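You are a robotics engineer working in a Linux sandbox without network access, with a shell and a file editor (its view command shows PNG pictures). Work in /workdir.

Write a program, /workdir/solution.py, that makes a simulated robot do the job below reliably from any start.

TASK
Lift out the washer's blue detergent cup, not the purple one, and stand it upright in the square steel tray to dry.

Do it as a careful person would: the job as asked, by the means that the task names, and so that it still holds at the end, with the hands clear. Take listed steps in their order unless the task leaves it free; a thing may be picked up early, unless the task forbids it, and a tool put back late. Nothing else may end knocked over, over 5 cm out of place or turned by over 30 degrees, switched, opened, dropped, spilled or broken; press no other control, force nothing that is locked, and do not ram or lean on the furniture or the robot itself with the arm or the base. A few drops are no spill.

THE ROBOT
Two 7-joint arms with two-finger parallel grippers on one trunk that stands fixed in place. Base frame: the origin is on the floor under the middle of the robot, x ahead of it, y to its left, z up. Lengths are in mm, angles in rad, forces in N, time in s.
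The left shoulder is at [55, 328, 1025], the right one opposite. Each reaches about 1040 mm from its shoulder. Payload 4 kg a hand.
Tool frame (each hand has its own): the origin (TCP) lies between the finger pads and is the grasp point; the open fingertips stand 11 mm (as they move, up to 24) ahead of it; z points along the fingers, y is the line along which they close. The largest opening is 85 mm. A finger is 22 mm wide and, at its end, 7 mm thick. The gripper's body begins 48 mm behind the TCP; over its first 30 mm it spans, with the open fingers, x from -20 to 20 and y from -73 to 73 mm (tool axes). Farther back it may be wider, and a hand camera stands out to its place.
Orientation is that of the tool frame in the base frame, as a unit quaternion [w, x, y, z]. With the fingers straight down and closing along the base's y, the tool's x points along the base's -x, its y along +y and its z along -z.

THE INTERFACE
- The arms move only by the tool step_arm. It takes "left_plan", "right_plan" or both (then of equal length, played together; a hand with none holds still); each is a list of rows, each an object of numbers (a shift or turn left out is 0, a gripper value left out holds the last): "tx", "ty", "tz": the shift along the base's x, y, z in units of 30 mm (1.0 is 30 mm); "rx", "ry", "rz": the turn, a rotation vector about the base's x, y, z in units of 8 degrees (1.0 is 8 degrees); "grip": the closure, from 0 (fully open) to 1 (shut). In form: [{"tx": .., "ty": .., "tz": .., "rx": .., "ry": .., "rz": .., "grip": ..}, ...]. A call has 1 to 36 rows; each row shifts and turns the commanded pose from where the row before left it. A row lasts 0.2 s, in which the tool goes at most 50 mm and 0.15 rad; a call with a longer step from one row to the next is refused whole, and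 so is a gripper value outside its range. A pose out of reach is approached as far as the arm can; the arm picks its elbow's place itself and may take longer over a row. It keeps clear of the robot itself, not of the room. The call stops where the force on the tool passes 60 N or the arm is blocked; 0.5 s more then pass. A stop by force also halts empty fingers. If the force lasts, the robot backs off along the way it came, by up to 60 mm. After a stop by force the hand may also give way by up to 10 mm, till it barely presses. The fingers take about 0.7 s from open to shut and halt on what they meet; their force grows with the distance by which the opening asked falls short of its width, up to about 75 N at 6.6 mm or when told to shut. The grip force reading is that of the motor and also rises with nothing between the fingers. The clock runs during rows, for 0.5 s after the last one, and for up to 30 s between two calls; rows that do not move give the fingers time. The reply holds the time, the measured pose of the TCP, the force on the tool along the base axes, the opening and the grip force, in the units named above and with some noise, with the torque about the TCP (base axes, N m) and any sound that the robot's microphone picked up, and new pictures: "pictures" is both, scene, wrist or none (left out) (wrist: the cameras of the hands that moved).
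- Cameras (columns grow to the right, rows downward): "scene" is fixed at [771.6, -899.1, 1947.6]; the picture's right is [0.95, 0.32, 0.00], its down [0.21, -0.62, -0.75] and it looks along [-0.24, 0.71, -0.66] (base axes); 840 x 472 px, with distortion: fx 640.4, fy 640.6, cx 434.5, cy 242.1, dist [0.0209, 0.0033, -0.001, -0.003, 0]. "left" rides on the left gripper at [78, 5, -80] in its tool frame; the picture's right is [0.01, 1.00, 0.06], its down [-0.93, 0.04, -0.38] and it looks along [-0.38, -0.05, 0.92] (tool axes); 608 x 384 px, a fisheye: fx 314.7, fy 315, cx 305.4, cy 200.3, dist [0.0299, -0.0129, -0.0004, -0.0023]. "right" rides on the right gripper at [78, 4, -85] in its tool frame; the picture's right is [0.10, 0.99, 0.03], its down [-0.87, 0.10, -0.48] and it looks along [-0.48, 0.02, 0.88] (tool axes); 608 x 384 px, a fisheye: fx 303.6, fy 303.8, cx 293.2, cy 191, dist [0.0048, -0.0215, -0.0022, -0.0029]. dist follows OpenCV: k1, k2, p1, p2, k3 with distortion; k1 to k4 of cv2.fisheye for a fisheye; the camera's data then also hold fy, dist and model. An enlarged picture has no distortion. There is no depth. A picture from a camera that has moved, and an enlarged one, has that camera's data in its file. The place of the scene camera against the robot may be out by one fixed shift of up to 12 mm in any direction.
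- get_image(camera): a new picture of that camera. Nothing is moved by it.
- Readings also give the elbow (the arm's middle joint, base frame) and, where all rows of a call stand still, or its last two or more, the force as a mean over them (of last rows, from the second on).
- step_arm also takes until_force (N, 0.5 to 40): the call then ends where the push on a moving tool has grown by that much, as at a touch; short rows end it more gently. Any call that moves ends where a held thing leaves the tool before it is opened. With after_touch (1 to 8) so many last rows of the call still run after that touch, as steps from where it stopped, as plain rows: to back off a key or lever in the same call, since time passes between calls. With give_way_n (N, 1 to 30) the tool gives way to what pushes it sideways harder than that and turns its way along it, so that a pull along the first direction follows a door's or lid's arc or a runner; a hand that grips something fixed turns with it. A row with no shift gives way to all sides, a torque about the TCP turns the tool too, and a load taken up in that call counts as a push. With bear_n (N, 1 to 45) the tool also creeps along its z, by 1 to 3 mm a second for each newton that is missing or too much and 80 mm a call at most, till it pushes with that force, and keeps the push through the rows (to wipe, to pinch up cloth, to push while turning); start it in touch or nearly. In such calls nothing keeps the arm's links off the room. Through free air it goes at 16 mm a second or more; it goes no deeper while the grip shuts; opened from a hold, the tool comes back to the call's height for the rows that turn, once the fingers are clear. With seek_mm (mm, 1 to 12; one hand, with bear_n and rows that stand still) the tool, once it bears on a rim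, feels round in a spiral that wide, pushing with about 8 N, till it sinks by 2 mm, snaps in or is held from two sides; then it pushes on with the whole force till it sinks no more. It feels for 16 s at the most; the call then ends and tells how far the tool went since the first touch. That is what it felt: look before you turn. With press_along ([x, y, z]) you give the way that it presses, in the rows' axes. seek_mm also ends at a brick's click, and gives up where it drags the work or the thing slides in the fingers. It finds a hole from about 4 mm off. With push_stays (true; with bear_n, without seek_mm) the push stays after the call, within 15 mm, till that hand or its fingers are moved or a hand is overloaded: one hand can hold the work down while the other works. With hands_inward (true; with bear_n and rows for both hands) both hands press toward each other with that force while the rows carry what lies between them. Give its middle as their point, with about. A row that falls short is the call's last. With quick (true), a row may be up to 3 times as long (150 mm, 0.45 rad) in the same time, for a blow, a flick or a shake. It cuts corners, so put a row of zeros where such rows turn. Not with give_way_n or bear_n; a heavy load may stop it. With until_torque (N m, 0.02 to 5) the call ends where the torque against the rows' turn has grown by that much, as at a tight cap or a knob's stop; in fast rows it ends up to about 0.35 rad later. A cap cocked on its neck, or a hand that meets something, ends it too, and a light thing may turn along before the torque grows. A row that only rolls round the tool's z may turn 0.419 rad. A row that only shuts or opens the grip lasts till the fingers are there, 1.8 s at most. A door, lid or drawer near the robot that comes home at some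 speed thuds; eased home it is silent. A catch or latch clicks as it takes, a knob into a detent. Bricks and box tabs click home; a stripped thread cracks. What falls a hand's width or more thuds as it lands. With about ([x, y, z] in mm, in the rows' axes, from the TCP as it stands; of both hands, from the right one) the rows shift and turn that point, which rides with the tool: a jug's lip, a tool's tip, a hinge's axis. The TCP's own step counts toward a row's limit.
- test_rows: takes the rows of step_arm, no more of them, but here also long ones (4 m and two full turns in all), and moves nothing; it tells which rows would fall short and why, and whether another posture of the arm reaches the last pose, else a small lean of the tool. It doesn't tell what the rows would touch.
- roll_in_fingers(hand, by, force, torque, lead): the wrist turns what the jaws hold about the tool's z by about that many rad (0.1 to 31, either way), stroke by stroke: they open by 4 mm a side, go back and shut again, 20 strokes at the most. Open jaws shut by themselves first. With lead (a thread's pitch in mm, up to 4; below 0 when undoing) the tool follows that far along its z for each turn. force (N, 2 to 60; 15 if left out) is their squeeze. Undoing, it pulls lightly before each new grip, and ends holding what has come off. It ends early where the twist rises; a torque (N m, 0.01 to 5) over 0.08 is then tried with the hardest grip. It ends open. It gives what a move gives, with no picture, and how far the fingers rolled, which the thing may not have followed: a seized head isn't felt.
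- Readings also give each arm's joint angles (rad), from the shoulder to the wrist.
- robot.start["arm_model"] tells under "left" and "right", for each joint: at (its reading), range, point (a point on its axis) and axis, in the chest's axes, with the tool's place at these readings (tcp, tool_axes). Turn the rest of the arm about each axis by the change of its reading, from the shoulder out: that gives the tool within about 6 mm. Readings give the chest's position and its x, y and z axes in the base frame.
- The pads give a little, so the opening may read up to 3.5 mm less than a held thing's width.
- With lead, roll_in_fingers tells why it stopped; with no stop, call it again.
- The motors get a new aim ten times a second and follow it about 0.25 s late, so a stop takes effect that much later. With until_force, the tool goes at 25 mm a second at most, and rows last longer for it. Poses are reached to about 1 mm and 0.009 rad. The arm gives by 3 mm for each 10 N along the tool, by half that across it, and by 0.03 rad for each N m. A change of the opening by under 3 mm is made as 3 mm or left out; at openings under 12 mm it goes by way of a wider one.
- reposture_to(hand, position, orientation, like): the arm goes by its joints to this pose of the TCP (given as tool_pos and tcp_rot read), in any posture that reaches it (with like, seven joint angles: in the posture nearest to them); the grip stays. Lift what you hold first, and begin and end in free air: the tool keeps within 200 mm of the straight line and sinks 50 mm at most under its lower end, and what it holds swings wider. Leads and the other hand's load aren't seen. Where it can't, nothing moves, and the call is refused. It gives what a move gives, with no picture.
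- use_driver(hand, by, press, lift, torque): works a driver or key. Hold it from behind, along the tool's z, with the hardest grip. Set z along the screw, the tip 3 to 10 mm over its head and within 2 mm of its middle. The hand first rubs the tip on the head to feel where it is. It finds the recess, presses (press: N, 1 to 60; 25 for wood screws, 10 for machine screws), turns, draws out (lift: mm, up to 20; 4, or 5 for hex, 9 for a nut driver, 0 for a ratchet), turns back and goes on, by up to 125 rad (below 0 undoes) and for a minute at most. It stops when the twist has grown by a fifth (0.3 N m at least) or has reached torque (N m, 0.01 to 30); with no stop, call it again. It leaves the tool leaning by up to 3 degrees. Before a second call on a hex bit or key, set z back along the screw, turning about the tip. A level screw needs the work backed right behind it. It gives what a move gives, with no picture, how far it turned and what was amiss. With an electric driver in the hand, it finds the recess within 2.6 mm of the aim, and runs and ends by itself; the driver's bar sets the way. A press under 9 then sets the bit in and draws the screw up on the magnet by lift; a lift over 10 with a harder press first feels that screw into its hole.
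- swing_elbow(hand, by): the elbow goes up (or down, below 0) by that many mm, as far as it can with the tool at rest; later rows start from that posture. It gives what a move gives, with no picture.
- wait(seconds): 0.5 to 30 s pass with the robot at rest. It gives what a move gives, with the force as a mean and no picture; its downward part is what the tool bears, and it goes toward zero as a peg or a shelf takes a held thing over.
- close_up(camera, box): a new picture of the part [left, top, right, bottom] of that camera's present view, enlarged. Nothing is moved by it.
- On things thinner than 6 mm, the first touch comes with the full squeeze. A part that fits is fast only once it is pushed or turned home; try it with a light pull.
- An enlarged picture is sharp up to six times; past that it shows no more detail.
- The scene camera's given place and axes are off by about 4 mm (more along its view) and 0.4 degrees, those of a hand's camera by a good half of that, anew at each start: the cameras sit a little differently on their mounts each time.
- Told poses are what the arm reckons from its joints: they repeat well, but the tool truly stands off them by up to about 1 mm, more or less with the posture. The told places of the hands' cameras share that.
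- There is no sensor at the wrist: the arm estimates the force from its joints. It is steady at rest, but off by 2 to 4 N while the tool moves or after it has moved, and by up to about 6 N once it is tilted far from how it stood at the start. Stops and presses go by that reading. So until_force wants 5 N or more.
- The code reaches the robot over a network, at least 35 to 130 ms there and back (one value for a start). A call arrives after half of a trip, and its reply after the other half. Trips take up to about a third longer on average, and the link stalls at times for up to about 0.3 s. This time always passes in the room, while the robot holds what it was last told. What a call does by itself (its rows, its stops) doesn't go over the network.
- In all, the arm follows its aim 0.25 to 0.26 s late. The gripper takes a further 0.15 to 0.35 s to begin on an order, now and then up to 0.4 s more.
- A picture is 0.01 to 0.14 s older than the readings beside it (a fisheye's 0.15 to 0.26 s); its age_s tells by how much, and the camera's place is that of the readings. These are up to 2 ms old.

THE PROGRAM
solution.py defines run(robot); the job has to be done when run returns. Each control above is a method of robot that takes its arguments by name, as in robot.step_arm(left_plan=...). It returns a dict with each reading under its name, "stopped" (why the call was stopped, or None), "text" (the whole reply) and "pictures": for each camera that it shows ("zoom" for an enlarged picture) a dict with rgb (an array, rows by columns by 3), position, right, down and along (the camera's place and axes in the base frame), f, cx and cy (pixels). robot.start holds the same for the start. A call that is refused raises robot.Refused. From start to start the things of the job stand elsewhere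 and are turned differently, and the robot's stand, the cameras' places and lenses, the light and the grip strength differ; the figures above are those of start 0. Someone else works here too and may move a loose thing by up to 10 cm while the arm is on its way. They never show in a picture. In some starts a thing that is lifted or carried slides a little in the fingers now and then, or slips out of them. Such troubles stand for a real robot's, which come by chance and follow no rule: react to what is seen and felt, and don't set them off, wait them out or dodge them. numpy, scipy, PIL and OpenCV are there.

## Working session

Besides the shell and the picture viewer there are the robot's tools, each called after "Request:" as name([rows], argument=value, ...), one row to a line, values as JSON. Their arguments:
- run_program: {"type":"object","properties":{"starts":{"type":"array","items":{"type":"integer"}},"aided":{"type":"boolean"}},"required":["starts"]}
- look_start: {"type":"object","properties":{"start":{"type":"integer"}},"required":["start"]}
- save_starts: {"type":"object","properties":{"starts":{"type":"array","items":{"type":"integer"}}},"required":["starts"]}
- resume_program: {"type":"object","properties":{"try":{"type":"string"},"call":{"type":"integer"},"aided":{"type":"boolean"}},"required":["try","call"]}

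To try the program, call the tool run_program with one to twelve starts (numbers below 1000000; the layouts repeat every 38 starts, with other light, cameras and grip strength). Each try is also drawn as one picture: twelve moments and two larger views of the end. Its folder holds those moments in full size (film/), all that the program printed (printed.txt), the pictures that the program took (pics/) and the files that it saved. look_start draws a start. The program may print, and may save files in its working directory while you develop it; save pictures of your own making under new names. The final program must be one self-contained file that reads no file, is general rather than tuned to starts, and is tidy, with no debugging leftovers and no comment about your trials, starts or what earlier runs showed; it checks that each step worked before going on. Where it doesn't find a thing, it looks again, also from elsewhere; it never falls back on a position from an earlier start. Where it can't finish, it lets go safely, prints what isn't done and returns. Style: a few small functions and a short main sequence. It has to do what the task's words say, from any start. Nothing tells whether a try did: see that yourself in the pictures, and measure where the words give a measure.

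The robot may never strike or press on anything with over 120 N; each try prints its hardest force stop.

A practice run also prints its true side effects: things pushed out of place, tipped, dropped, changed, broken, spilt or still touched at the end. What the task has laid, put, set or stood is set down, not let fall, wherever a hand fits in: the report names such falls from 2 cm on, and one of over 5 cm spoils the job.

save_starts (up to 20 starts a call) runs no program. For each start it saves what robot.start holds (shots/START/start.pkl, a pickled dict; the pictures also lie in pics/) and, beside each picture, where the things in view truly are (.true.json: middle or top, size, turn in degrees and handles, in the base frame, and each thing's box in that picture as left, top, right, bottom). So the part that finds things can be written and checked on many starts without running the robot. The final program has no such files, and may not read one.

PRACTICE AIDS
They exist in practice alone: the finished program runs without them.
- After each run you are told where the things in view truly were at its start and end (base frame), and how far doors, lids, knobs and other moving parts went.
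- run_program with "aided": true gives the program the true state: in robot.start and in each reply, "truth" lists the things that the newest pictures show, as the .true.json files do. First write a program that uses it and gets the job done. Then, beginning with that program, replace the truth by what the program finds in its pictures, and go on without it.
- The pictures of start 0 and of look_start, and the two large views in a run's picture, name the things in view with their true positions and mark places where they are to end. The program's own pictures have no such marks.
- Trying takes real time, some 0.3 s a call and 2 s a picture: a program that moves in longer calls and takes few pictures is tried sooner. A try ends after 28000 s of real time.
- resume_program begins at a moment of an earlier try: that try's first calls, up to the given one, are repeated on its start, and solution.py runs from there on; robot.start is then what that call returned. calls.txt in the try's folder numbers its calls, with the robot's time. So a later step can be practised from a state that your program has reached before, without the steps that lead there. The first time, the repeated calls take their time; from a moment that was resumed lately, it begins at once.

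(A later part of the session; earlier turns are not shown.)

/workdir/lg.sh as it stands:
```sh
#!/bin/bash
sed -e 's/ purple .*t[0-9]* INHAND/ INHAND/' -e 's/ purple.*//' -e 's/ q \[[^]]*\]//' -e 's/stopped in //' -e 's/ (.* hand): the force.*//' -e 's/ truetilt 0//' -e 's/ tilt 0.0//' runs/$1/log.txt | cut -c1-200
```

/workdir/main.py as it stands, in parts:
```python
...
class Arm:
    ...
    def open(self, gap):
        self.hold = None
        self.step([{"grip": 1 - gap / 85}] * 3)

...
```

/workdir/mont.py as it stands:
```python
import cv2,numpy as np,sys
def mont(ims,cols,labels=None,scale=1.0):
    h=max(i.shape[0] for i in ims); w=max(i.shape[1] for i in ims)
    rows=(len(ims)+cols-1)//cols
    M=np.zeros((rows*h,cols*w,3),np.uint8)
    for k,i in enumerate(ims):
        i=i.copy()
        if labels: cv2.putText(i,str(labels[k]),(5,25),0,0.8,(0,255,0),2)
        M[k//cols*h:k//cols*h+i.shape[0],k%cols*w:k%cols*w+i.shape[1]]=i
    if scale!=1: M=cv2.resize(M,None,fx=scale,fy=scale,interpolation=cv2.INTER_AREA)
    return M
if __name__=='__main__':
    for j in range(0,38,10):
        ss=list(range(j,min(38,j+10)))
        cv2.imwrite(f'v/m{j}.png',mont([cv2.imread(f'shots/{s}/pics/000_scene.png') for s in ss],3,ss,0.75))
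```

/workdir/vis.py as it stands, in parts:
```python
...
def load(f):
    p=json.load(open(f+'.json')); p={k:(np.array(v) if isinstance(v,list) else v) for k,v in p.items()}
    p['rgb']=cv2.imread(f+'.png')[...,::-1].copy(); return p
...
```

Request:
run_program(starts=[87,62,57,1011,29], aided=true)

```text
start 87: the program ran to its end; ended at 77 s after 43 calls; force stops 0; side effects: washer soap cup was dropped, not set down; detergent cup was let fall 6 cm into its place; picture: runs/016_start87/film.png
truly, at the start (base frame, mm): detergent cup middle [665.0, -398.0, 1240.0], turned -177.0 degrees; steel tray middle [613.0, -649.0, 1338.0], turned -57.0 degrees; washer power button middle [549.0, -511.0, 1227.0], slid to -0.0 (shut 0.0, open 2.0); washer program dial middle [222.0, -521.0, 1256.0], turned to 0.0 degrees (shut 0.0, open 280.0); washer door middle [444.0, -521.0, 891.0], turned to 0.0 degrees (shut 0.0, open 105.0); washer dispenser drawer middle [664.0, -368.0, 1240.0], slid to 195.7 (shut 0.0, open 215.0); softener cup middle [670.0, -500.0, 1240.0], turned -177.0 degrees
truly, at the end (base frame, mm): detergent cup middle [675.0, -401.0, 1256.0], turned -177.0 degrees; steel tray middle [613.0, -649.0, 1338.0], turned -57.0 degrees; washer program dial middle [222.0, -521.0, 1256.0], turned to 0.0 degrees (shut 0.0, open 280.0); washer power button middle [549.0, -511.0, 1227.0], slid to -0.0 (shut 0.0, open 2.0)
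truly, parts that move: washer power button slides from 0 (shut) to 2 (open) mm: -0 at the start, -0 to -0 on the way, -0 at the end; washer program dial turns from 0 (shut) to 280 (open) degrees: 0 at the start, 0 to 0 on the way, 0 at the end; washer door turns from 0 (shut) to 105 (open) degrees: 0 at the start, 0 to 0 on the way, 0 at the end; washer dispenser drawer slides from 0 (shut) to 215 (open) mm: 195.7 at the start, 195.7 to 195.8 on the way, 195.8 at the end; washer temperature button slides from 0 (shut) to 2 (open) mm: -0 at the start, -0 to -0 on the way, -0 at the end; washer start button slides from 0 (shut) to 2 (open) mm: -0 at the start, -0 to -0 on the way, -0 at the end; washer signal button slides from 0 (shut) to 2 (open) mm: -0 at the start, -0 to -0 on the way, -0 at the end
pitch 30 crowding 0.9 touch -0.7 -1.3 True
Trying again: stopped in row 3 (right hand): the held thing left the tool; the commanded pose is now the measured one
CRASH Traceback (most recent call last):
<run_path>.Setback: the blue cup is not to be seen

start 62: the program ran to its end; ended at 76 s after 39 calls; force stops 0; side effects: none; picture: runs/016_start62/film.png
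truly, at the start (base frame, mm): detergent cup middle [579.0, -8.0, 1247.0], turned -92.0 degrees; steel tray middle [846.0, -70.0, 1344.0], turned 103.0 degrees; light switch middle [621.0, 543.0, 1191.0], turned to 25.0 degrees (shut -25.0, open 25.0); plant room door knob middle [403.0, 584.0, 875.0], turned to -0.0 degrees (shut 0.0, open 55.0); exhaust fan switch middle [667.0, 541.0, 1183.0], turned to -25.0 degrees (shut -25.0, open 25.0); washer dispenser drawer middle [549.0, -7.0, 1247.0], slid to 205.3 (shut 0.0, open 215.0); washer door middle [694.0, -239.0, 898.0], turned to 0.0 degrees (shut 0.0, open 105.0); plant room door middle [72.0, 594.0, 1038.0], turned to 0.0 degrees (shut 0.0, open 95.0)
truly, at the end (base frame, mm): detergent cup middle [837.0, -71.0, 1359.0], turned -167.0 degrees; steel tray middle [846.0, -70.0, 1344.0], turned 103.0 degrees; washer dispenser drawer middle [549.0, -7.0, 1247.0], slid to 205.4 (shut 0.0, open 215.0); washer temperature button middle [690.0, -180.0, 1234.0], slid to -0.0 (shut 0.0, open 2.0); washer spin speed button middle [688.0, -223.0, 1234.0], slid to -0.0 (shut 0.0, open 2.0); light switch middle [621.0, 543.0, 1191.0], turned to 25.0 degrees (shut -25.0, open 25.0); washer power button middle [692.0, -133.0, 1234.0], slid to -0.0 (shut 0.0, open 2.0); washer signal button middle [687.0, -266.0, 1234.0], slid to -0.0 (shut 0.0, open 2.0); plant room door knob middle [403.0, 584.0, 875.0], turned to -0.0 degrees (shut 0.0, open 55.0); softener cup middle [681.0, -12.0, 1247.0], turned -92.0 degrees; exhaust fan switch middle [667.0, 541.0, 1183.0], turned to -25.0 degrees (shut -25.0, open 25.0); washer program dial middle [676.0, -460.0, 1263.0], turned to 0.0 degrees (shut 0.0, open 280.0); plant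 room door middle [72.0, 594.0, 1038.0], turned to 0.0 degrees (shut 0.0, open 95.0)
truly, parts that move: light switch turns from -25 (shut) to 25 (open) degrees: 25 at the start, 25 to 25 on the way, 25 at the end; plant room door knob turns from 0 (shut) to 55 (open) degrees: -0 at the start, -0 to -0 on the way, -0 at the end; exhaust fan switch turns from -25 (shut) to 25 (open) degrees: -25 at the start, -25 to -25 on the way, -25 at the end; washer dispenser drawer slides from 0 (shut) to 215 (open) mm: 205.3 at the start, 205.3 to 205.4 on the way, 205.4 at the end; washer door turns from 0 (shut) to 105 (open) degrees: 0 at the start, 0 to 0 on the way, 0 at the end; plant room door turns from 0 (shut) to 95 (open) degrees: 0 at the start, 0 to 0 on the way, 0 at the end; washer signal button slides from 0 (shut) to 2 (open) mm: -0 at the start, -0 to -0 on the way, -0 at the end; washer start button slides from 0 (shut) to 2 (open) mm: -0 at the start, -0 to -0 on the way, -0 at the end
pitch 26 crowding 1.3 touch -3.2 -3.5 True
set down 2.2 True
done

start 57: the program ran to its end; ended at 125 s after 71 calls; force stops 0; side effects: none; picture: runs/016_start57/film.png
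truly, at the start (base frame, mm): detergent cup middle [543.0, 118.0, 1240.0], turned -94.0 degrees; steel tray middle [775.0, -126.0, 1337.0], turned -122.0 degrees; washer dispenser drawer middle [513.0, 106.0, 1240.0], slid to 201.5 (shut 0.0, open 215.0); softener cup middle [645.0, 111.0, 1240.0], turned -94.0 degrees; light switch middle [603.0, 653.0, 1184.0], turned to 25.0 degrees (shut -25.0, open 25.0); washer door middle [644.0, -131.0, 891.0], turned to 0.0 degrees (shut 0.0, open 105.0); exhaust fan switch middle [649.0, 650.0, 1176.0], turned to -25.0 degrees (shut -25.0, open 25.0)
truly, at the end (base frame, mm): detergent cup middle [779.0, -130.0, 1352.0], turned -172.0 degrees; steel tray middle [772.0, -125.0, 1337.0], turned -122.0 degrees; washer dispenser drawer middle [513.0, 106.0, 1240.0], slid to 201.4 (shut 0.0, open 215.0); washer start button middle [633.0, -215.0, 1227.0], slid to -0.0 (shut 0.0, open 2.0); washer signal button middle [637.0, -158.0, 1227.0], slid to -0.0 (shut 0.0, open 2.0); washer spin speed button middle [639.0, -115.0, 1227.0], slid to -0.0 (shut 0.0, open 2.0); washer temperature button middle [643.0, -72.0, 1227.0], slid to -0.0 (shut 0.0, open 2.0); washer power button middle [647.0, -25.0, 1227.0], slid to -0.0 (shut 0.0, open 2.0); softener cup middle [648.0, 111.0, 1240.0], turned -94.0 degrees; light switch middle [603.0, 653.0, 1184.0], turned to 25.0 degrees (shut -25.0, open 25.0); exhaust fan switch middle [649.0, 650.0, 1176.0], turned to -25.0 degrees (shut -25.0, open 25.0)
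truly, parts that move: washer dispenser drawer slides from 0 (shut) to 215 (open) mm: 201.5 at the start, 201.4 to 201.5 on the way, 201.4 at the end; light switch turns from -25 (shut) to 25 (open) degrees: 25 at the start, 25 to 25 on the way, 25 at the end; washer door turns from 0 (shut) to 105 (open) degrees: 0 at the start, 0 to 0 on the way, 0 at the end; exhaust fan switch turns from -25 (shut) to 25 (open) degrees: -25 at the start, -25 to -25 on the way, -25 at the end; washer start button slides from 0 (shut) to 2 (open) mm: -0 at the start, -0 to -0 on the way, -0 at the end; washer signal button slides from 0 (shut) to 2 (open) mm: -0 at the start, -0 to -0 on the way, -0 at the end; washer spin speed button slides from 0 (shut) to 2 (open) mm: -0 at the start, -0 to -0 on the way, -0 at the end; washer program dial turns from 0 (shut) to 280 (open) degrees: 0 at the start, 0 to 0 on the way, 0 at the end
pitch 30 crowding 0.4 touch -1.3 -0.8 True
Trying again: stopped in row 4 (right hand): the held thing left the tool; the commanded pose is now the measured one
pitch 30 crowding 3.9 touch 14.9 12.9 True
Trying again: the fingers did not get down over the cup's wall
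pitch 30 crowding 2.7 touch 13.6 -0.8 True
set down 16.2 True
done

start 1011: the program ran to its end; ended at 75 s after 39 calls; force stops 0; side effects: none; picture: runs/016_start1011/film.png
truly, at the start (base frame, mm): detergent cup middle [470.0, 584.0, 1237.0], turned -91.0 degrees; steel tray middle [773.0, 484.0, 1335.0], turned -24.0 degrees; washer dispenser drawer middle [440.0, 584.0, 1238.0], slid to 196.8 (shut 0.0, open 215.0); washer program dial middle [566.0, 134.0, 1253.0], turned to 0.0 degrees (shut 0.0, open 280.0); dryer door middle [566.0, -335.0, 888.0], turned to 0.0 degrees (shut 0.0, open 105.0); washer door middle [580.0, 356.0, 888.0], turned to 0.0 degrees (shut 0.0, open 105.0); softener cup middle [572.0, 583.0, 1237.0], turned -91.0 degrees; dryer water drawer middle [629.0, -110.0, 1238.0], slid to 0.0 (shut 0.0, open 215.0)
truly, at the end (base frame, mm): detergent cup middle [774.0, 482.0, 1349.0], turned -167.0 degrees; steel tray middle [773.0, 484.0, 1335.0], turned -24.0 degrees; washer dispenser drawer middle [440.0, 584.0, 1238.0], slid to 196.8 (shut 0.0, open 215.0); dryer door middle [566.0, -335.0, 888.0], turned to 0.0 degrees (shut 0.0, open 105.0); softener cup middle [572.0, 583.0, 1237.0], turned -91.0 degrees; dryer water drawer middle [629.0, -110.0, 1238.0], slid to 0.0 (shut 0.0, open 215.0); washer program dial middle [566.0, 134.0, 1253.0], turned to 0.0 degrees (shut 0.0, open 280.0)
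truly, parts that move: washer dispenser drawer slides from 0 (shut) to 215 (open) mm: 196.8 at the start, 196.8 to 196.8 on the way, 196.8 at the end; washer program dial turns from 0 (shut) to 280 (open) degrees: 0 at the start, 0 to 0 on the way, 0 at the end; dryer door turns from 0 (shut) to 105 (open) degrees: 0 at the start, 0 to 0 on the way, 0 at the end; washer door turns from 0 (shut) to 105 (open) degrees: 0 at the start, 0 to 0 on the way, 0 at the end; dryer water drawer slides from 0 (shut) to 215 (open) mm: 0 at the start, 0 to 0 on the way, 0 at the end; dryer dry level button slides from 0 (shut) to 2 (open) mm: -0 at the start, -0 to -0 on the way, -0 at the end; dryer signal button slides from 0 (shut) to 2 (open) mm: -0 at the start, -0 to -0 on the way, -0 at the end; dryer temperature button slides from 0 (shut) to 2 (open) mm: -0 at the start, -0 to -0 on the way, -0 at the end
pitch 30 crowding 1.1 touch 0.1 0.3 True
set down 5.0 True
done

start 29: the program ran to its end; ended at 69 s after 38 calls; force stops 0; side effects: none; picture: runs/016_start29/film.png
truly, at the start (base frame, mm): detergent cup middle [765.0, 260.0, 1235.0], turned -128.0 degrees; steel tray middle [865.0, -32.0, 1333.0], turned -134.0 degrees; dryer water drawer middle [471.0, -388.0, 1235.0], slid to 0.0 (shut 0.0, open 215.0); washer program dial middle [570.0, -156.0, 1251.0], turned to 0.0 degrees (shut 0.0, open 280.0); dryer door middle [284.0, -529.0, 886.0], turned to 0.0 degrees (shut 0.0, open 105.0); washer dispenser drawer middle [742.0, 279.0, 1235.0], slid to 197.8 (shut 0.0, open 215.0)
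truly, at the end (base frame, mm): detergent cup middle [868.0, -34.0, 1347.0], turned -168.0 degrees; steel tray middle [865.0, -32.0, 1333.0], turned -134.0 degrees; washer program dial middle [570.0, -156.0, 1251.0], turned to 0.0 degrees (shut 0.0, open 280.0); dryer water drawer middle [471.0, -388.0, 1235.0], slid to 0.0 (shut 0.0, open 215.0); washer start button middle [659.0, -52.0, 1222.0], slid to -0.0 (shut 0.0, open 2.0); washer signal button middle [693.0, -7.0, 1222.0], slid to -0.0 (shut 0.0, open 2.0); washer dispenser drawer middle [742.0, 279.0, 1235.0], slid to 197.8 (shut 0.0, open 215.0); washer spin speed button middle [720.0, 27.0, 1222.0], slid to -0.0 (shut 0.0, open 2.0); washer temperature button middle [747.0, 61.0, 1222.0], slid to -0.0 (shut 0.0, open 2.0)
truly, parts that move: dryer water drawer slides from 0 (shut) to 215 (open) mm: 0 at the start, 0 to 0 on the way, 0 at the end; washer program dial turns from 0 (shut) to 280 (open) degrees: 0 at the start, 0 to 0 on the way, 0 at the end; dryer door turns from 0 (shut) to 105 (open) degrees: 0 at the start, 0 to 0 on the way, 0 at the end; washer dispenser drawer slides from 0 (shut) to 215 (open) mm: 197.8 at the start, 197.8 to 197.8 on the way, 197.8 at the end; washer temperature button slides from 0 (shut) to 2 (open) mm: -0 at the start, -0 to -0 on the way, -0 at the end; washer power button slides from 0 (shut) to 2 (open) mm: -0 at the start, -0 to -0 on the way, -0 at the end; washer start button slides from 0 (shut) to 2 (open) mm: -0 at the start, -0 to -0 on the way, -0 at the end; washer signal button slides from 0 (shut) to 2 (open) mm: -0 at the start, -0 to -0 on the way, -0 at the end
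pitch 16 crowding 0.8 touch 2.7 2.2 True
set down 11.5 True
done
```

```bash
cd /workdir; ./lg.sh 016_start87 | grep -A16 "^pitch"; echo; ./lg.sh 016_start57 | grep -A200 "^Trying again: stopped" | grep -v "PIC look/look_closely" | grep -v "open/" | cut -c1-150 | sed -n '1,200p' | grep -vE "deter 1.*score 0\.[0-2]" | awk 'NR<26 || /pitch|softe|set_down|set down|INHAND|steel|place/'; echo; ./lg.sh 016_start29 | grep -A18 "^pitch"
```

```text
pitch 30 crowding 0.9 touch -0.7 -1.3 True
21 move/grip t 46.0 [ 657.1 -437.5 1274.6] h3 p30 gap 13.3 F [ 0.5 -1.   2.6] 
22 open/grip t 47.8 [ 656.6 -437.3 1276. ] h3 p30 gap 4.2 F [ 0.6 -1.   4.1] 
23 move/get_clear t 49.2 [ 657.3 -439.6 1329.2] h3 p30 gap 2.7 F [ 1.7  0.1 -0.8] 
24 move/get_clear t 50.7 [ 656.5 -439.  1371.2] h3 p30 gap 0.0 F [1.2 0.3 1.4] STOP row 3 (right hand): the held thing left the tool; the commanded pose is now the
Trying again: row 3 (right hand): the held thing left the tool; the commanded pose is now the measured one
25 move/get_clear t 52.1 [ 656.9 -440.9 1425.3] h3 p30 gap 0.0 F [ 0.3 -0.7  1.3] 
26 move/get_clear t 53.5 [ 656.6 -440.8 1469. ] h3 p30 gap 0.0 F [-0.6 -0.3  2.7] 
27 open/get_clear t 55.6 [ 656.1 -440.8 1469.2] h3 p30 gap 84.7 F [-0.3 -0.6  1.7] 
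28 move/look t 57.3 [ 498.8 -382.9 1468.3] h-7 p24 gap 84.7 F [0.9 0.5 1.1] 
29 PIC look/find cup [ 675. -401. 1256.] y-177 t35 tray [ 613. -649. 1338.] y-57 t0
    fit deter 1 [ 676.6 -393.  1274.6] yaw 0.9 score 0.18 err [  0.7   8.1 -14.4] yaw -2.1 truetilt 35
    fit deter 1 [ 623.3 -364.7 1383.3] yaw 3.1 score 0.18 err [-55.6  29.9  94.3] yaw 0.1 truetilt 35
30 move/look t 59.1 [ 474.  -355.6 1468. ] h-4 p24 gap 84.7 F [0.1 1.1 0.5] 
31 PIC look/find cup [ 675. -401. 1256.] y-177 t35 tray [ 613. -649. 1338.] y-57 t0
    fit deter 1 [ 667.2 -393.4 1276.3] yaw 2.5 score 0.16 err [ -8.2   7.1 -12.7] yaw -0.5 truetilt 35
    fit deter 1 [ 615.  -357.  1385.3] yaw 2.9 score 0.17 err [-62.7  40.1  96.3] yaw -0.1 truetilt 35


pitch 16 crowding 0.8 touch 2.7 2.2 True
21 move/grip t 37.0 [ 790.6  230.1 1274.2] h53 p16 gap 13.5 F [ 0.9 -0.3  1.6] 
22 open/grip t 38.8 [ 790.1  229.6 1277.1] h52 p16 gap 3.1 F [0.5 0.  4.5] 
23 move/get_clear t 40.1 [ 792.4  228.4 1329.9] h53 p10 gap 3.1 F [ 0.8  1.4 -0.9] 
24 move/get_clear t 41.6 [ 789.5  227.8 1370.6] h52 p4 gap 3.1 F [-0.6 -0.8  1.6] 
25 move/get_clear t 43.8 [ 733.6  195.3 1463.2] h53 p4 gap 3.1 F [1.  1.1 1.3] 
26 move/look t 46.5 [ 704.1  -21.7 1461.6] h20 p24 gap 3.1 F [ 1.8 -1.5  2.6] 
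27 PIC look/find cup [ 693.   14. 1419.] y-159 t9 tray [ 865.  -32. 1333.] y-134 t0 INHAND [-38.  -37.5  19.2]
    fit steel 1 [ 869.9  -32.3 1347.7] yaw 46.9 score 0.38 err [ 4.5 -2.  -7.8] yaw 0.9
28 move/place t 49.4 [ 866.7  -73.7 1461.8] h12 p8 gap 3.1 F [-0.1 -0.6  2.1] 
29 move/place t 50.3 [ 867.7  -73.4 1444.9] h13 p12 gap 3.1 F [ 0.9 -2.   3.8] 
30 feel/set_down t 56.6 [ 866.7  -73.8 1391. ] h13 p15 gap 3.1 F [-0.5 -1.6  3.6] STOP row 29
set down 11.5 True
31 open/set_down t 58.1 [ 867.6  -73.8 1390.7] h13 p15 gap 17.9 F [-0.1 -0.6  1.1] 
32 move/get_clear t 60.6 [ 867.6  -75.3 1463.1] h13 p9 gap 17.9 F [ 1.2 -2.7  1.7] 
33 open/get_clear t 63.5 [ 868.5  -75.4 1461.3] h13 p9 gap 85.3 F [0.9 0.2 3.5] 
34 move/look t 65.1 [ 716.2  -89.3 1461.9] h20 p24 gap 85.3 F [ 0.6 -0.9  3.4] 
35 PIC look/find cup [ 868.  -34. 1347.] y-168 t0 tray [ 865.  -32. 1333.] y-134 t0
    fit deter 1 [ 940.9   18.  1269.5] yaw 14.9 score 0.24 err [  86.3   23.8 -110.5] yaw 2.9
```

```bash
cd /workdir && python3 - <<'E'
import pickle,cv2,numpy as np
from mont import mont
D=pickle.load(open('runs/016_start87/data.pkl','rb'));E=pickle.load(open('runs/016_start57/data.pkl','rb'))
print([(d['n'],d['who'][-1]) for d in D]);print([(d['n'],d['who'][-1]) for d in E])
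a=[d for d in D if d['who'][-1]=='look_closely'][-1:]+[d for d in D if d['n']>25][:1]+[d for d in E if d['who'][-1]=='look_closely'][3:4]+[d for d in E if 1<d['gap']<9][:1]
cv2.imwrite('v/a.png',mont([(255*(d['pic']['rgb'][...,::-1]/255.)**.7).astype(np.uint8) for d in a],2,[d['n'] for d in a]))
E
```

```text
[(1, 'spot_drawer'), (7, 'get_ready'), (9, 'find'), (11, 'find'), (13, 'look_closely'), (15, 'look_closely'), (29, 'find'), (31, 'find'), (33, 'find'), (35, 'find'), (37, 'find'), (39, 'find'), (41, 'find'), (43, 'find')]
[(1, 'spot_drawer'), (7, 'get_ready'), (9, 'find'), (11, 'find'), (13, 'look_closely'), (15, 'look_closely'), (29, 'find'), (31, 'look_closely'), (33, 'look_closely'), (44, 'find'), (46, 'look_closely'), (48, 'look_closely'), (60, 'find'), (68, 'find'), (70, 'find')]Traceback (most recent call last):
  File "<stdin>", line 5, in <module>
KeyError: 'gap'
```

View /workdir/v/a.png

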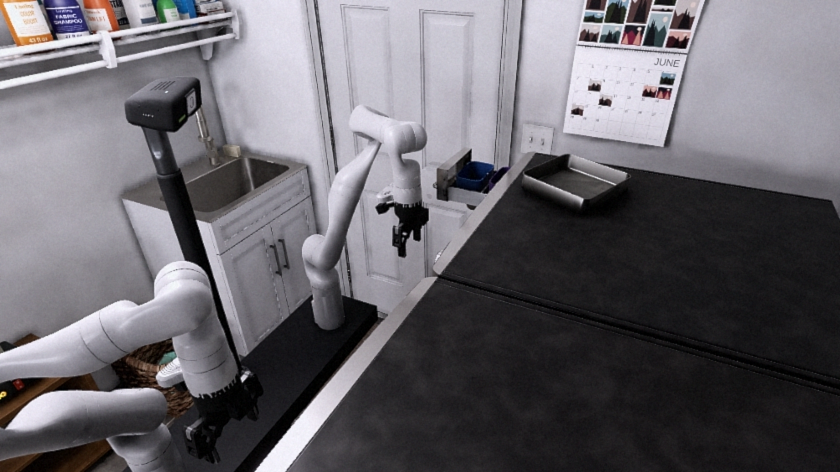

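```bash
cd /workdir && python3 - <<'E'
import pickle,cv2,numpy as np
from mont import mont
D=pickle.load(open('runs/016_start87/data.pkl','rb'));E=pickle.load(open('runs/016_start57/data.pkl','rb'))
a=[d for d in D if d['n'] in (15,29)]+[d for d in E if d['n'] in (33,60)]
cv2.imwrite('v/b.png',mont([(255*(d['pic']['rgb'][...,::-1]/255.)**.7).astype(np.uint8) for d in a],2,[d['n'] for d in a]))
E
./lg.sh 016_start57 | awk '/^2[1-4] |^3[3-9] |^4[89] |^5[0-9] |^6[0-4] |pitch|deter 2|softe|set down|steel/' | cut -c1-140; grep -E "^(33|48) " runs/016_start57/log.txt
```

```text
    fit steel 1 [ 774.8 -127.1 1357. ] yaw 57.8 score 0.49 err [-0.4 -1.  -2.5] yaw -0.2
    fit steel 1 [ 774.4 -127.2 1357.5] yaw 57.6 score 0.50 err [-0.9 -1.  -2. ] yaw -0.4
    fit steel 1 [ 758.5 -133.6 1372. ] yaw 57.9 score 0.32 err [-17.8  -3.5  12.5] yaw -0.1
    fit steel 1 [ 775.1 -127.7 1358.2] yaw 57.8 score 0.60 err [-0.3 -1.7 -1.3] yaw -0.2
    fit steel 1 [ 775.  -127.8 1358.4] yaw 57.8 score 0.62 err [-0.5 -1.7 -1.1] yaw -0.2
    fit steel 1 [ 758.7 -120.9 1376.2] yaw 57.6 score 0.36 err [-14.3   9.4  16.7] yaw -0.4
    fit deter 2 [ 543.8  116.5 1273.2] yaw 85.8 score 0.62 err [-1.5 -0.8  0.2] yaw -0.2
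    fit softe 2 [ 645.   108.6 1273.7] yaw 86.3 score 0.43 err [-2.4 -0.1  0.7] yaw 0.3
pitch 30 crowding 0.4 touch -1.3 -0.8 True
21 move/grip t 40.1 [ 582.3  102.  1273.3] h86 p29 gap 13.3 F [-0.7  3.5 -2.3] 
22 open/grip t 41.9 [ 582.1  102.  1274.3] h86 p30 gap 4.7 F [-0.7  3.4  1.3] 
23 move/get_clear t 43.4 [ 584.2  102.1 1328.2] h86 p30 gap 0.0 F [-0.8  2.1 -0.7] STOP row 4 (right hand): the held thing left the tool; th
24 move/get_clear t 44.9 [ 586.4  102.1 1382.8] h86 p27 gap 0.0 F [-0.9  3.3 -1.3] 
33 PIC look/look_closely cup [ 548.  112. 1240.] y-92 t0 tray [ 775. -126. 1337.] y-122 t0
    fit deter 2 [ 548.6  109.6 1272.5] yaw 88.0 score 0.58 err [-2.4 -0.7 -0.5] yaw -0.0
    fit softe 2 [ 646.8  111.2 1269.5] yaw 85.3 score 0.42 err [ 0.2 -0.8 -3.5] yaw -0.7
34 open/grip t 60.1 [ 564.3   23.8 1339.8] h87 p24 gap 13.3 F [ 0.   2.8 -1. ] 
35 move/grip t 61.7 [ 586.    96.6 1299.4] h88 p30 gap 13.3 F [0.1 3.  0.3] 
36 feel/grip t 64.3 [ 586.2   96.4 1287.5] h88 p29 gap 13.3 F [-0.7  2.4  0.3] STOP row 10
37 move/grip t 65.2 [ 584.7   96.7 1290.1] h88 p30 gap 13.3 F [ 0.6  1.4 -1. ] 
38 feel/grip t 66.8 [ 584.8   96.4 1285.5] h88 p30 gap 13.3 F [-1.2  4.6  0.4] STOP row 5
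pitch 30 crowding 3.9 touch 14.9 12.9 True
39 move/get_clear t 68.1 [ 586.7   96.5 1339.7] h88 p30 gap 13.3 F [-0.1  2.8 -1.3] 
48 PIC look/look_closely cup [ 548.  112. 1240.] y-92 t0 tray [ 775. -126. 1337.] y-122 t0
    fit deter 2 [ 547.6  110.2 1273. ] yaw 88.0 score 0.58 err [-1.8  0.4  0. ] yaw -0.0
    fit softe 2 [ 647.   112.2 1270.5] yaw 85.2 score 0.40 err [ 1.2  0.1 -2.5] yaw -0.8
49 open/grip t 84.1 [ 564.    24.7 1341.9] h87 p24 gap 13.3 F [-1.3  2.3 -0.4] 
50 move/grip t 85.7 [ 585.8   97.1 1299.2] h88 p30 gap 13.3 F [0.1 2.7 0.1] 
51 feel/grip t 88.4 [ 585.4   96.6 1286.7] h88 p30 gap 13.3 F [-0.6  3.3 -0.9] STOP row 11
52 move/grip t 89.2 [ 585.6   96.8 1288.9] h88 p30 gap 13.3 F [-0.6  2.2 -2.4] 
53 feel/grip t 92.2 [ 584.    96.7 1272.3] h88 p30 gap 13.3 F [-1.3  3.1  0.3] STOP row 12
pitch 30 crowding 2.7 touch 13.6 -0.8 True
54 move/grip t 93.0 [ 584.4   96.8 1273.6] h88 p30 gap 13.3 F [ 0.   3.1 -0.5] 
55 open/grip t 94.9 [ 583.8   96.9 1274.9] h88 p29 gap 4.7 F [0.2 2.4 1.7] 
56 move/get_clear t 96.2 [ 587.    96.7 1328.1] h88 p29 gap 4.7 F [ 0.6  2.7 -2.6] 
57 move/get_clear t 97.4 [ 585.3   96.6 1369.6] h88 p27 gap 4.7 F [ 0.4  2.8 -1.5] 
58 move/get_clear t 99.5 [ 585.6   96.7 1468.9] h88 p10 gap 4.3 F [-1.   5.2 -0.5] 
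59 move/look t 104.3 [ 614.1 -106.3 1465. ] h16 p24 gap 4.3 F [-2.   0.7  0.7] 
60 PIC look/find cup [ 618.  -65. 1430.] y-162 t6 tray [ 775. -126. 1337.] y-122 t0 INHAND [-25.9 -38.7  28. ]
    fit steel 1 [ 776.2 -128.  1358.1] yaw 57.5 score 0.44 err [ 0.7 -2.2 -1.4] yaw -0.5
61 move/place t 107.1 [ 769.5 -169.7 1468. ] h9 p25 gap 3.7 F [-1.6 -0.5  1.5] 
62 move/place t 108.0 [ 769.7 -169.4 1448.4] h8 p27 gap 3.7 F [-1.5  1.   1.3] 
63 feel/set_down t 114.0 [ 769.3 -170.4 1399.4] h8 p29 gap 2.8 F [-2.2 -0.5  2.4] STOP row 27
set down 16.2 True
64 open/set_down t 115.6 [ 769.6 -169.5 1399.3] h8 p29 gap 18.0 F [-0.7 -0.7  1. ] 
    fit steel 1 [ 769.4 -125.6 1360. ] yaw 57.4 score 0.68 err [-2.7  0.1  0.5] yaw -0.6
33 PIC look/look_closely cup [ 548.  112. 1240.] y-92 t0 tray [ 775. -126. 1337.] y-122 t0 purple [ 646.  111. 1240.] y-94 t0 
48 PIC look/look_closely cup [ 548.  112. 1240.] y-92 t0 tray [ 775. -126. 1337.] y-122 t0 purple [ 647.  111. 1240.] y-94 t0 
```

View /workdir/v/b.png

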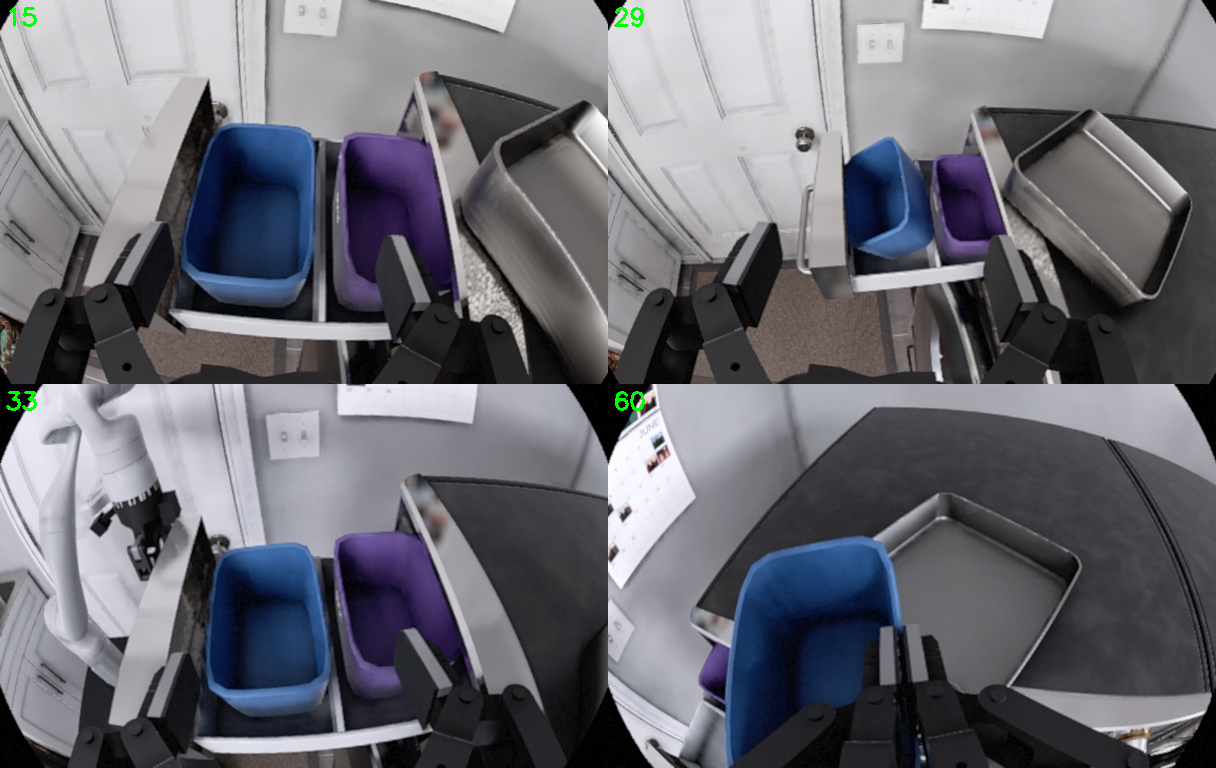

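```bash
cd /workdir && sed -n '20,26p' runs/016_start87/calls.txt | cut -c1-150; cat > solution.py <<'E'
import numpy as np
np.set_printoptions(precision=1, suppress=True)
def run(robot):
    def go(ty, tz, n=1):
        r = robot.step_arm(right_plan=[{"ty": ty/30/n, "tz": tz/30/n}]*n + [{}]*2, pictures="wrist")
        t = r["truth"]; t = t.get("things", t) if isinstance(t, dict) else t
        c = [x for x in t if x["name"] == "detergent cup"][0]
        print(np.array(r["right_tool_pos"])[1:], np.array(r["right_wrist_force"]), r["right_finger_gap"], np.array(c["centre"]) - r["right_tool_pos"], c["tilt"], (r["stopped"] or "")[:60])
    go(0, 0)
    go(2, 8)
    for _ in range(5): go(0, 7)
    go(0, -35, 5)
    for _ in range(4): go(2, 0)
    for _ in range(3): go(0, 6)
E
```

```text
20 45.2 s step_arm
21 46.0 s step_arm
22 47.8 s step_arm
23 49.2 s step_arm
24 50.7 s step_arm
25 52.1 s step_arm
26 53.5 s step_arm
```

Request:
resume_program(try="016_start87", call=22, aided=true)

```text
start 87: the program ran to its end; ended at 67 s after 15 calls; force stops 0; side effects: washer soap cup is still touched; picture: runs/017_start87/film.png
truly, at the start (base frame, mm): detergent cup middle [665.0, -398.0, 1240.0], turned -177.0 degrees; steel tray middle [613.0, -649.0, 1338.0], turned -57.0 degrees; washer power button middle [549.0, -511.0, 1227.0], slid to -0.0 (shut 0.0, open 2.0); washer program dial middle [222.0, -521.0, 1256.0], turned to 0.0 degrees (shut 0.0, open 280.0); washer door middle [444.0, -521.0, 891.0], turned to 0.0 degrees (shut 0.0, open 105.0); washer dispenser drawer middle [664.0, -368.0, 1240.0], slid to 195.7 (shut 0.0, open 215.0); softener cup middle [670.0, -500.0, 1240.0], turned -177.0 degrees
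truly, at the end (base frame, mm): detergent cup middle [665.0, -388.0, 1263.0], turned -176.0 degrees; steel tray middle [613.0, -649.0, 1338.0], turned -57.0 degrees; washer dispenser drawer middle [663.0, -365.0, 1240.0], slid to 199.5 (shut 0.0, open 215.0); softener cup middle [667.0, -497.0, 1240.0], turned 180.0 degrees; washer program dial middle [222.0, -521.0, 1256.0], turned to 0.0 degrees (shut 0.0, open 280.0)
truly, parts that move: washer power button slides from 0 (shut) to 2 (open) mm: -0 at the start, -0 to -0 on the way, -0 at the end; washer program dial turns from 0 (shut) to 280 (open) degrees: 0 at the start, 0 to 0 on the way, 0 at the end; washer door turns from 0 (shut) to 105 (open) degrees: 0 at the start, 0 to 0 on the way, 0 at the end; washer dispenser drawer slides from 0 (shut) to 215 (open) mm: 195.7 at the start, 195.7 to 199.5 on the way, 199.5 at the end
[-437.2 1276.1] [ 0.3 -0.9  4.2] 4.2 [  7.4  40.2 -35.1] 1 
[-435.3 1282.5] [-1.7 -0.1  1.6] 3.4 [  7.2  39.3 -36.5] 2 
[-435.6 1289.9] [-1.6 -0.1 -0.6] 3.4 [  7.   39.6 -36.9] 3 
[-435.6 1296.8] [-0.1 -1.3  0.7] 2.7 [  7.8  39.6 -37.8] 5 
[-435.6 1303.5] [-0.4 -0.7  2.6] 2.7 [  7.7  39.6 -37.5] 5 
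[-435.6 1310.3] [0.4 0.2 1. ] 2.7 [  7.8  39.6 -37.3] 5 
[-435.6 1318.4] [1.1 1.5 1.5] 2.7 [  7.5  39.6 -37.4] 5 
[-435.2 1283.1] [-0.6 -0.5  1.5] 2.7 [  7.2  39.2 -37.1] 5 
[-433.  1283.4] [0.  0.3 2.4] 3.0 [  7.4  39.  -37.4] 5 
[-432.1 1283.5] [-0.1 -0.9  2.5] 3.0 [  7.4  39.1 -37.5] 5 
[-430.4 1283.5] [-0.2 -3.   2. ] 2.7 [  7.1  39.4 -37.5] 5 
[-428.7 1283.4] [-0.3 -3.2  2.7] 2.7 [  7.3  39.7 -37.4] 5 
[-428.  1288.2] [ 0.4 -2.7  0.1] 2.7 [  7.6  39.  -38.2] 5 
[-427.7 1294.5] [ 0.5 -0.6  1.4] 2.7 [  8.   39.7 -37.5] 5 
[-427.8 1300.5] [1.  1.  2.8] 2.7 [  7.8  39.8 -37.5] 5
```

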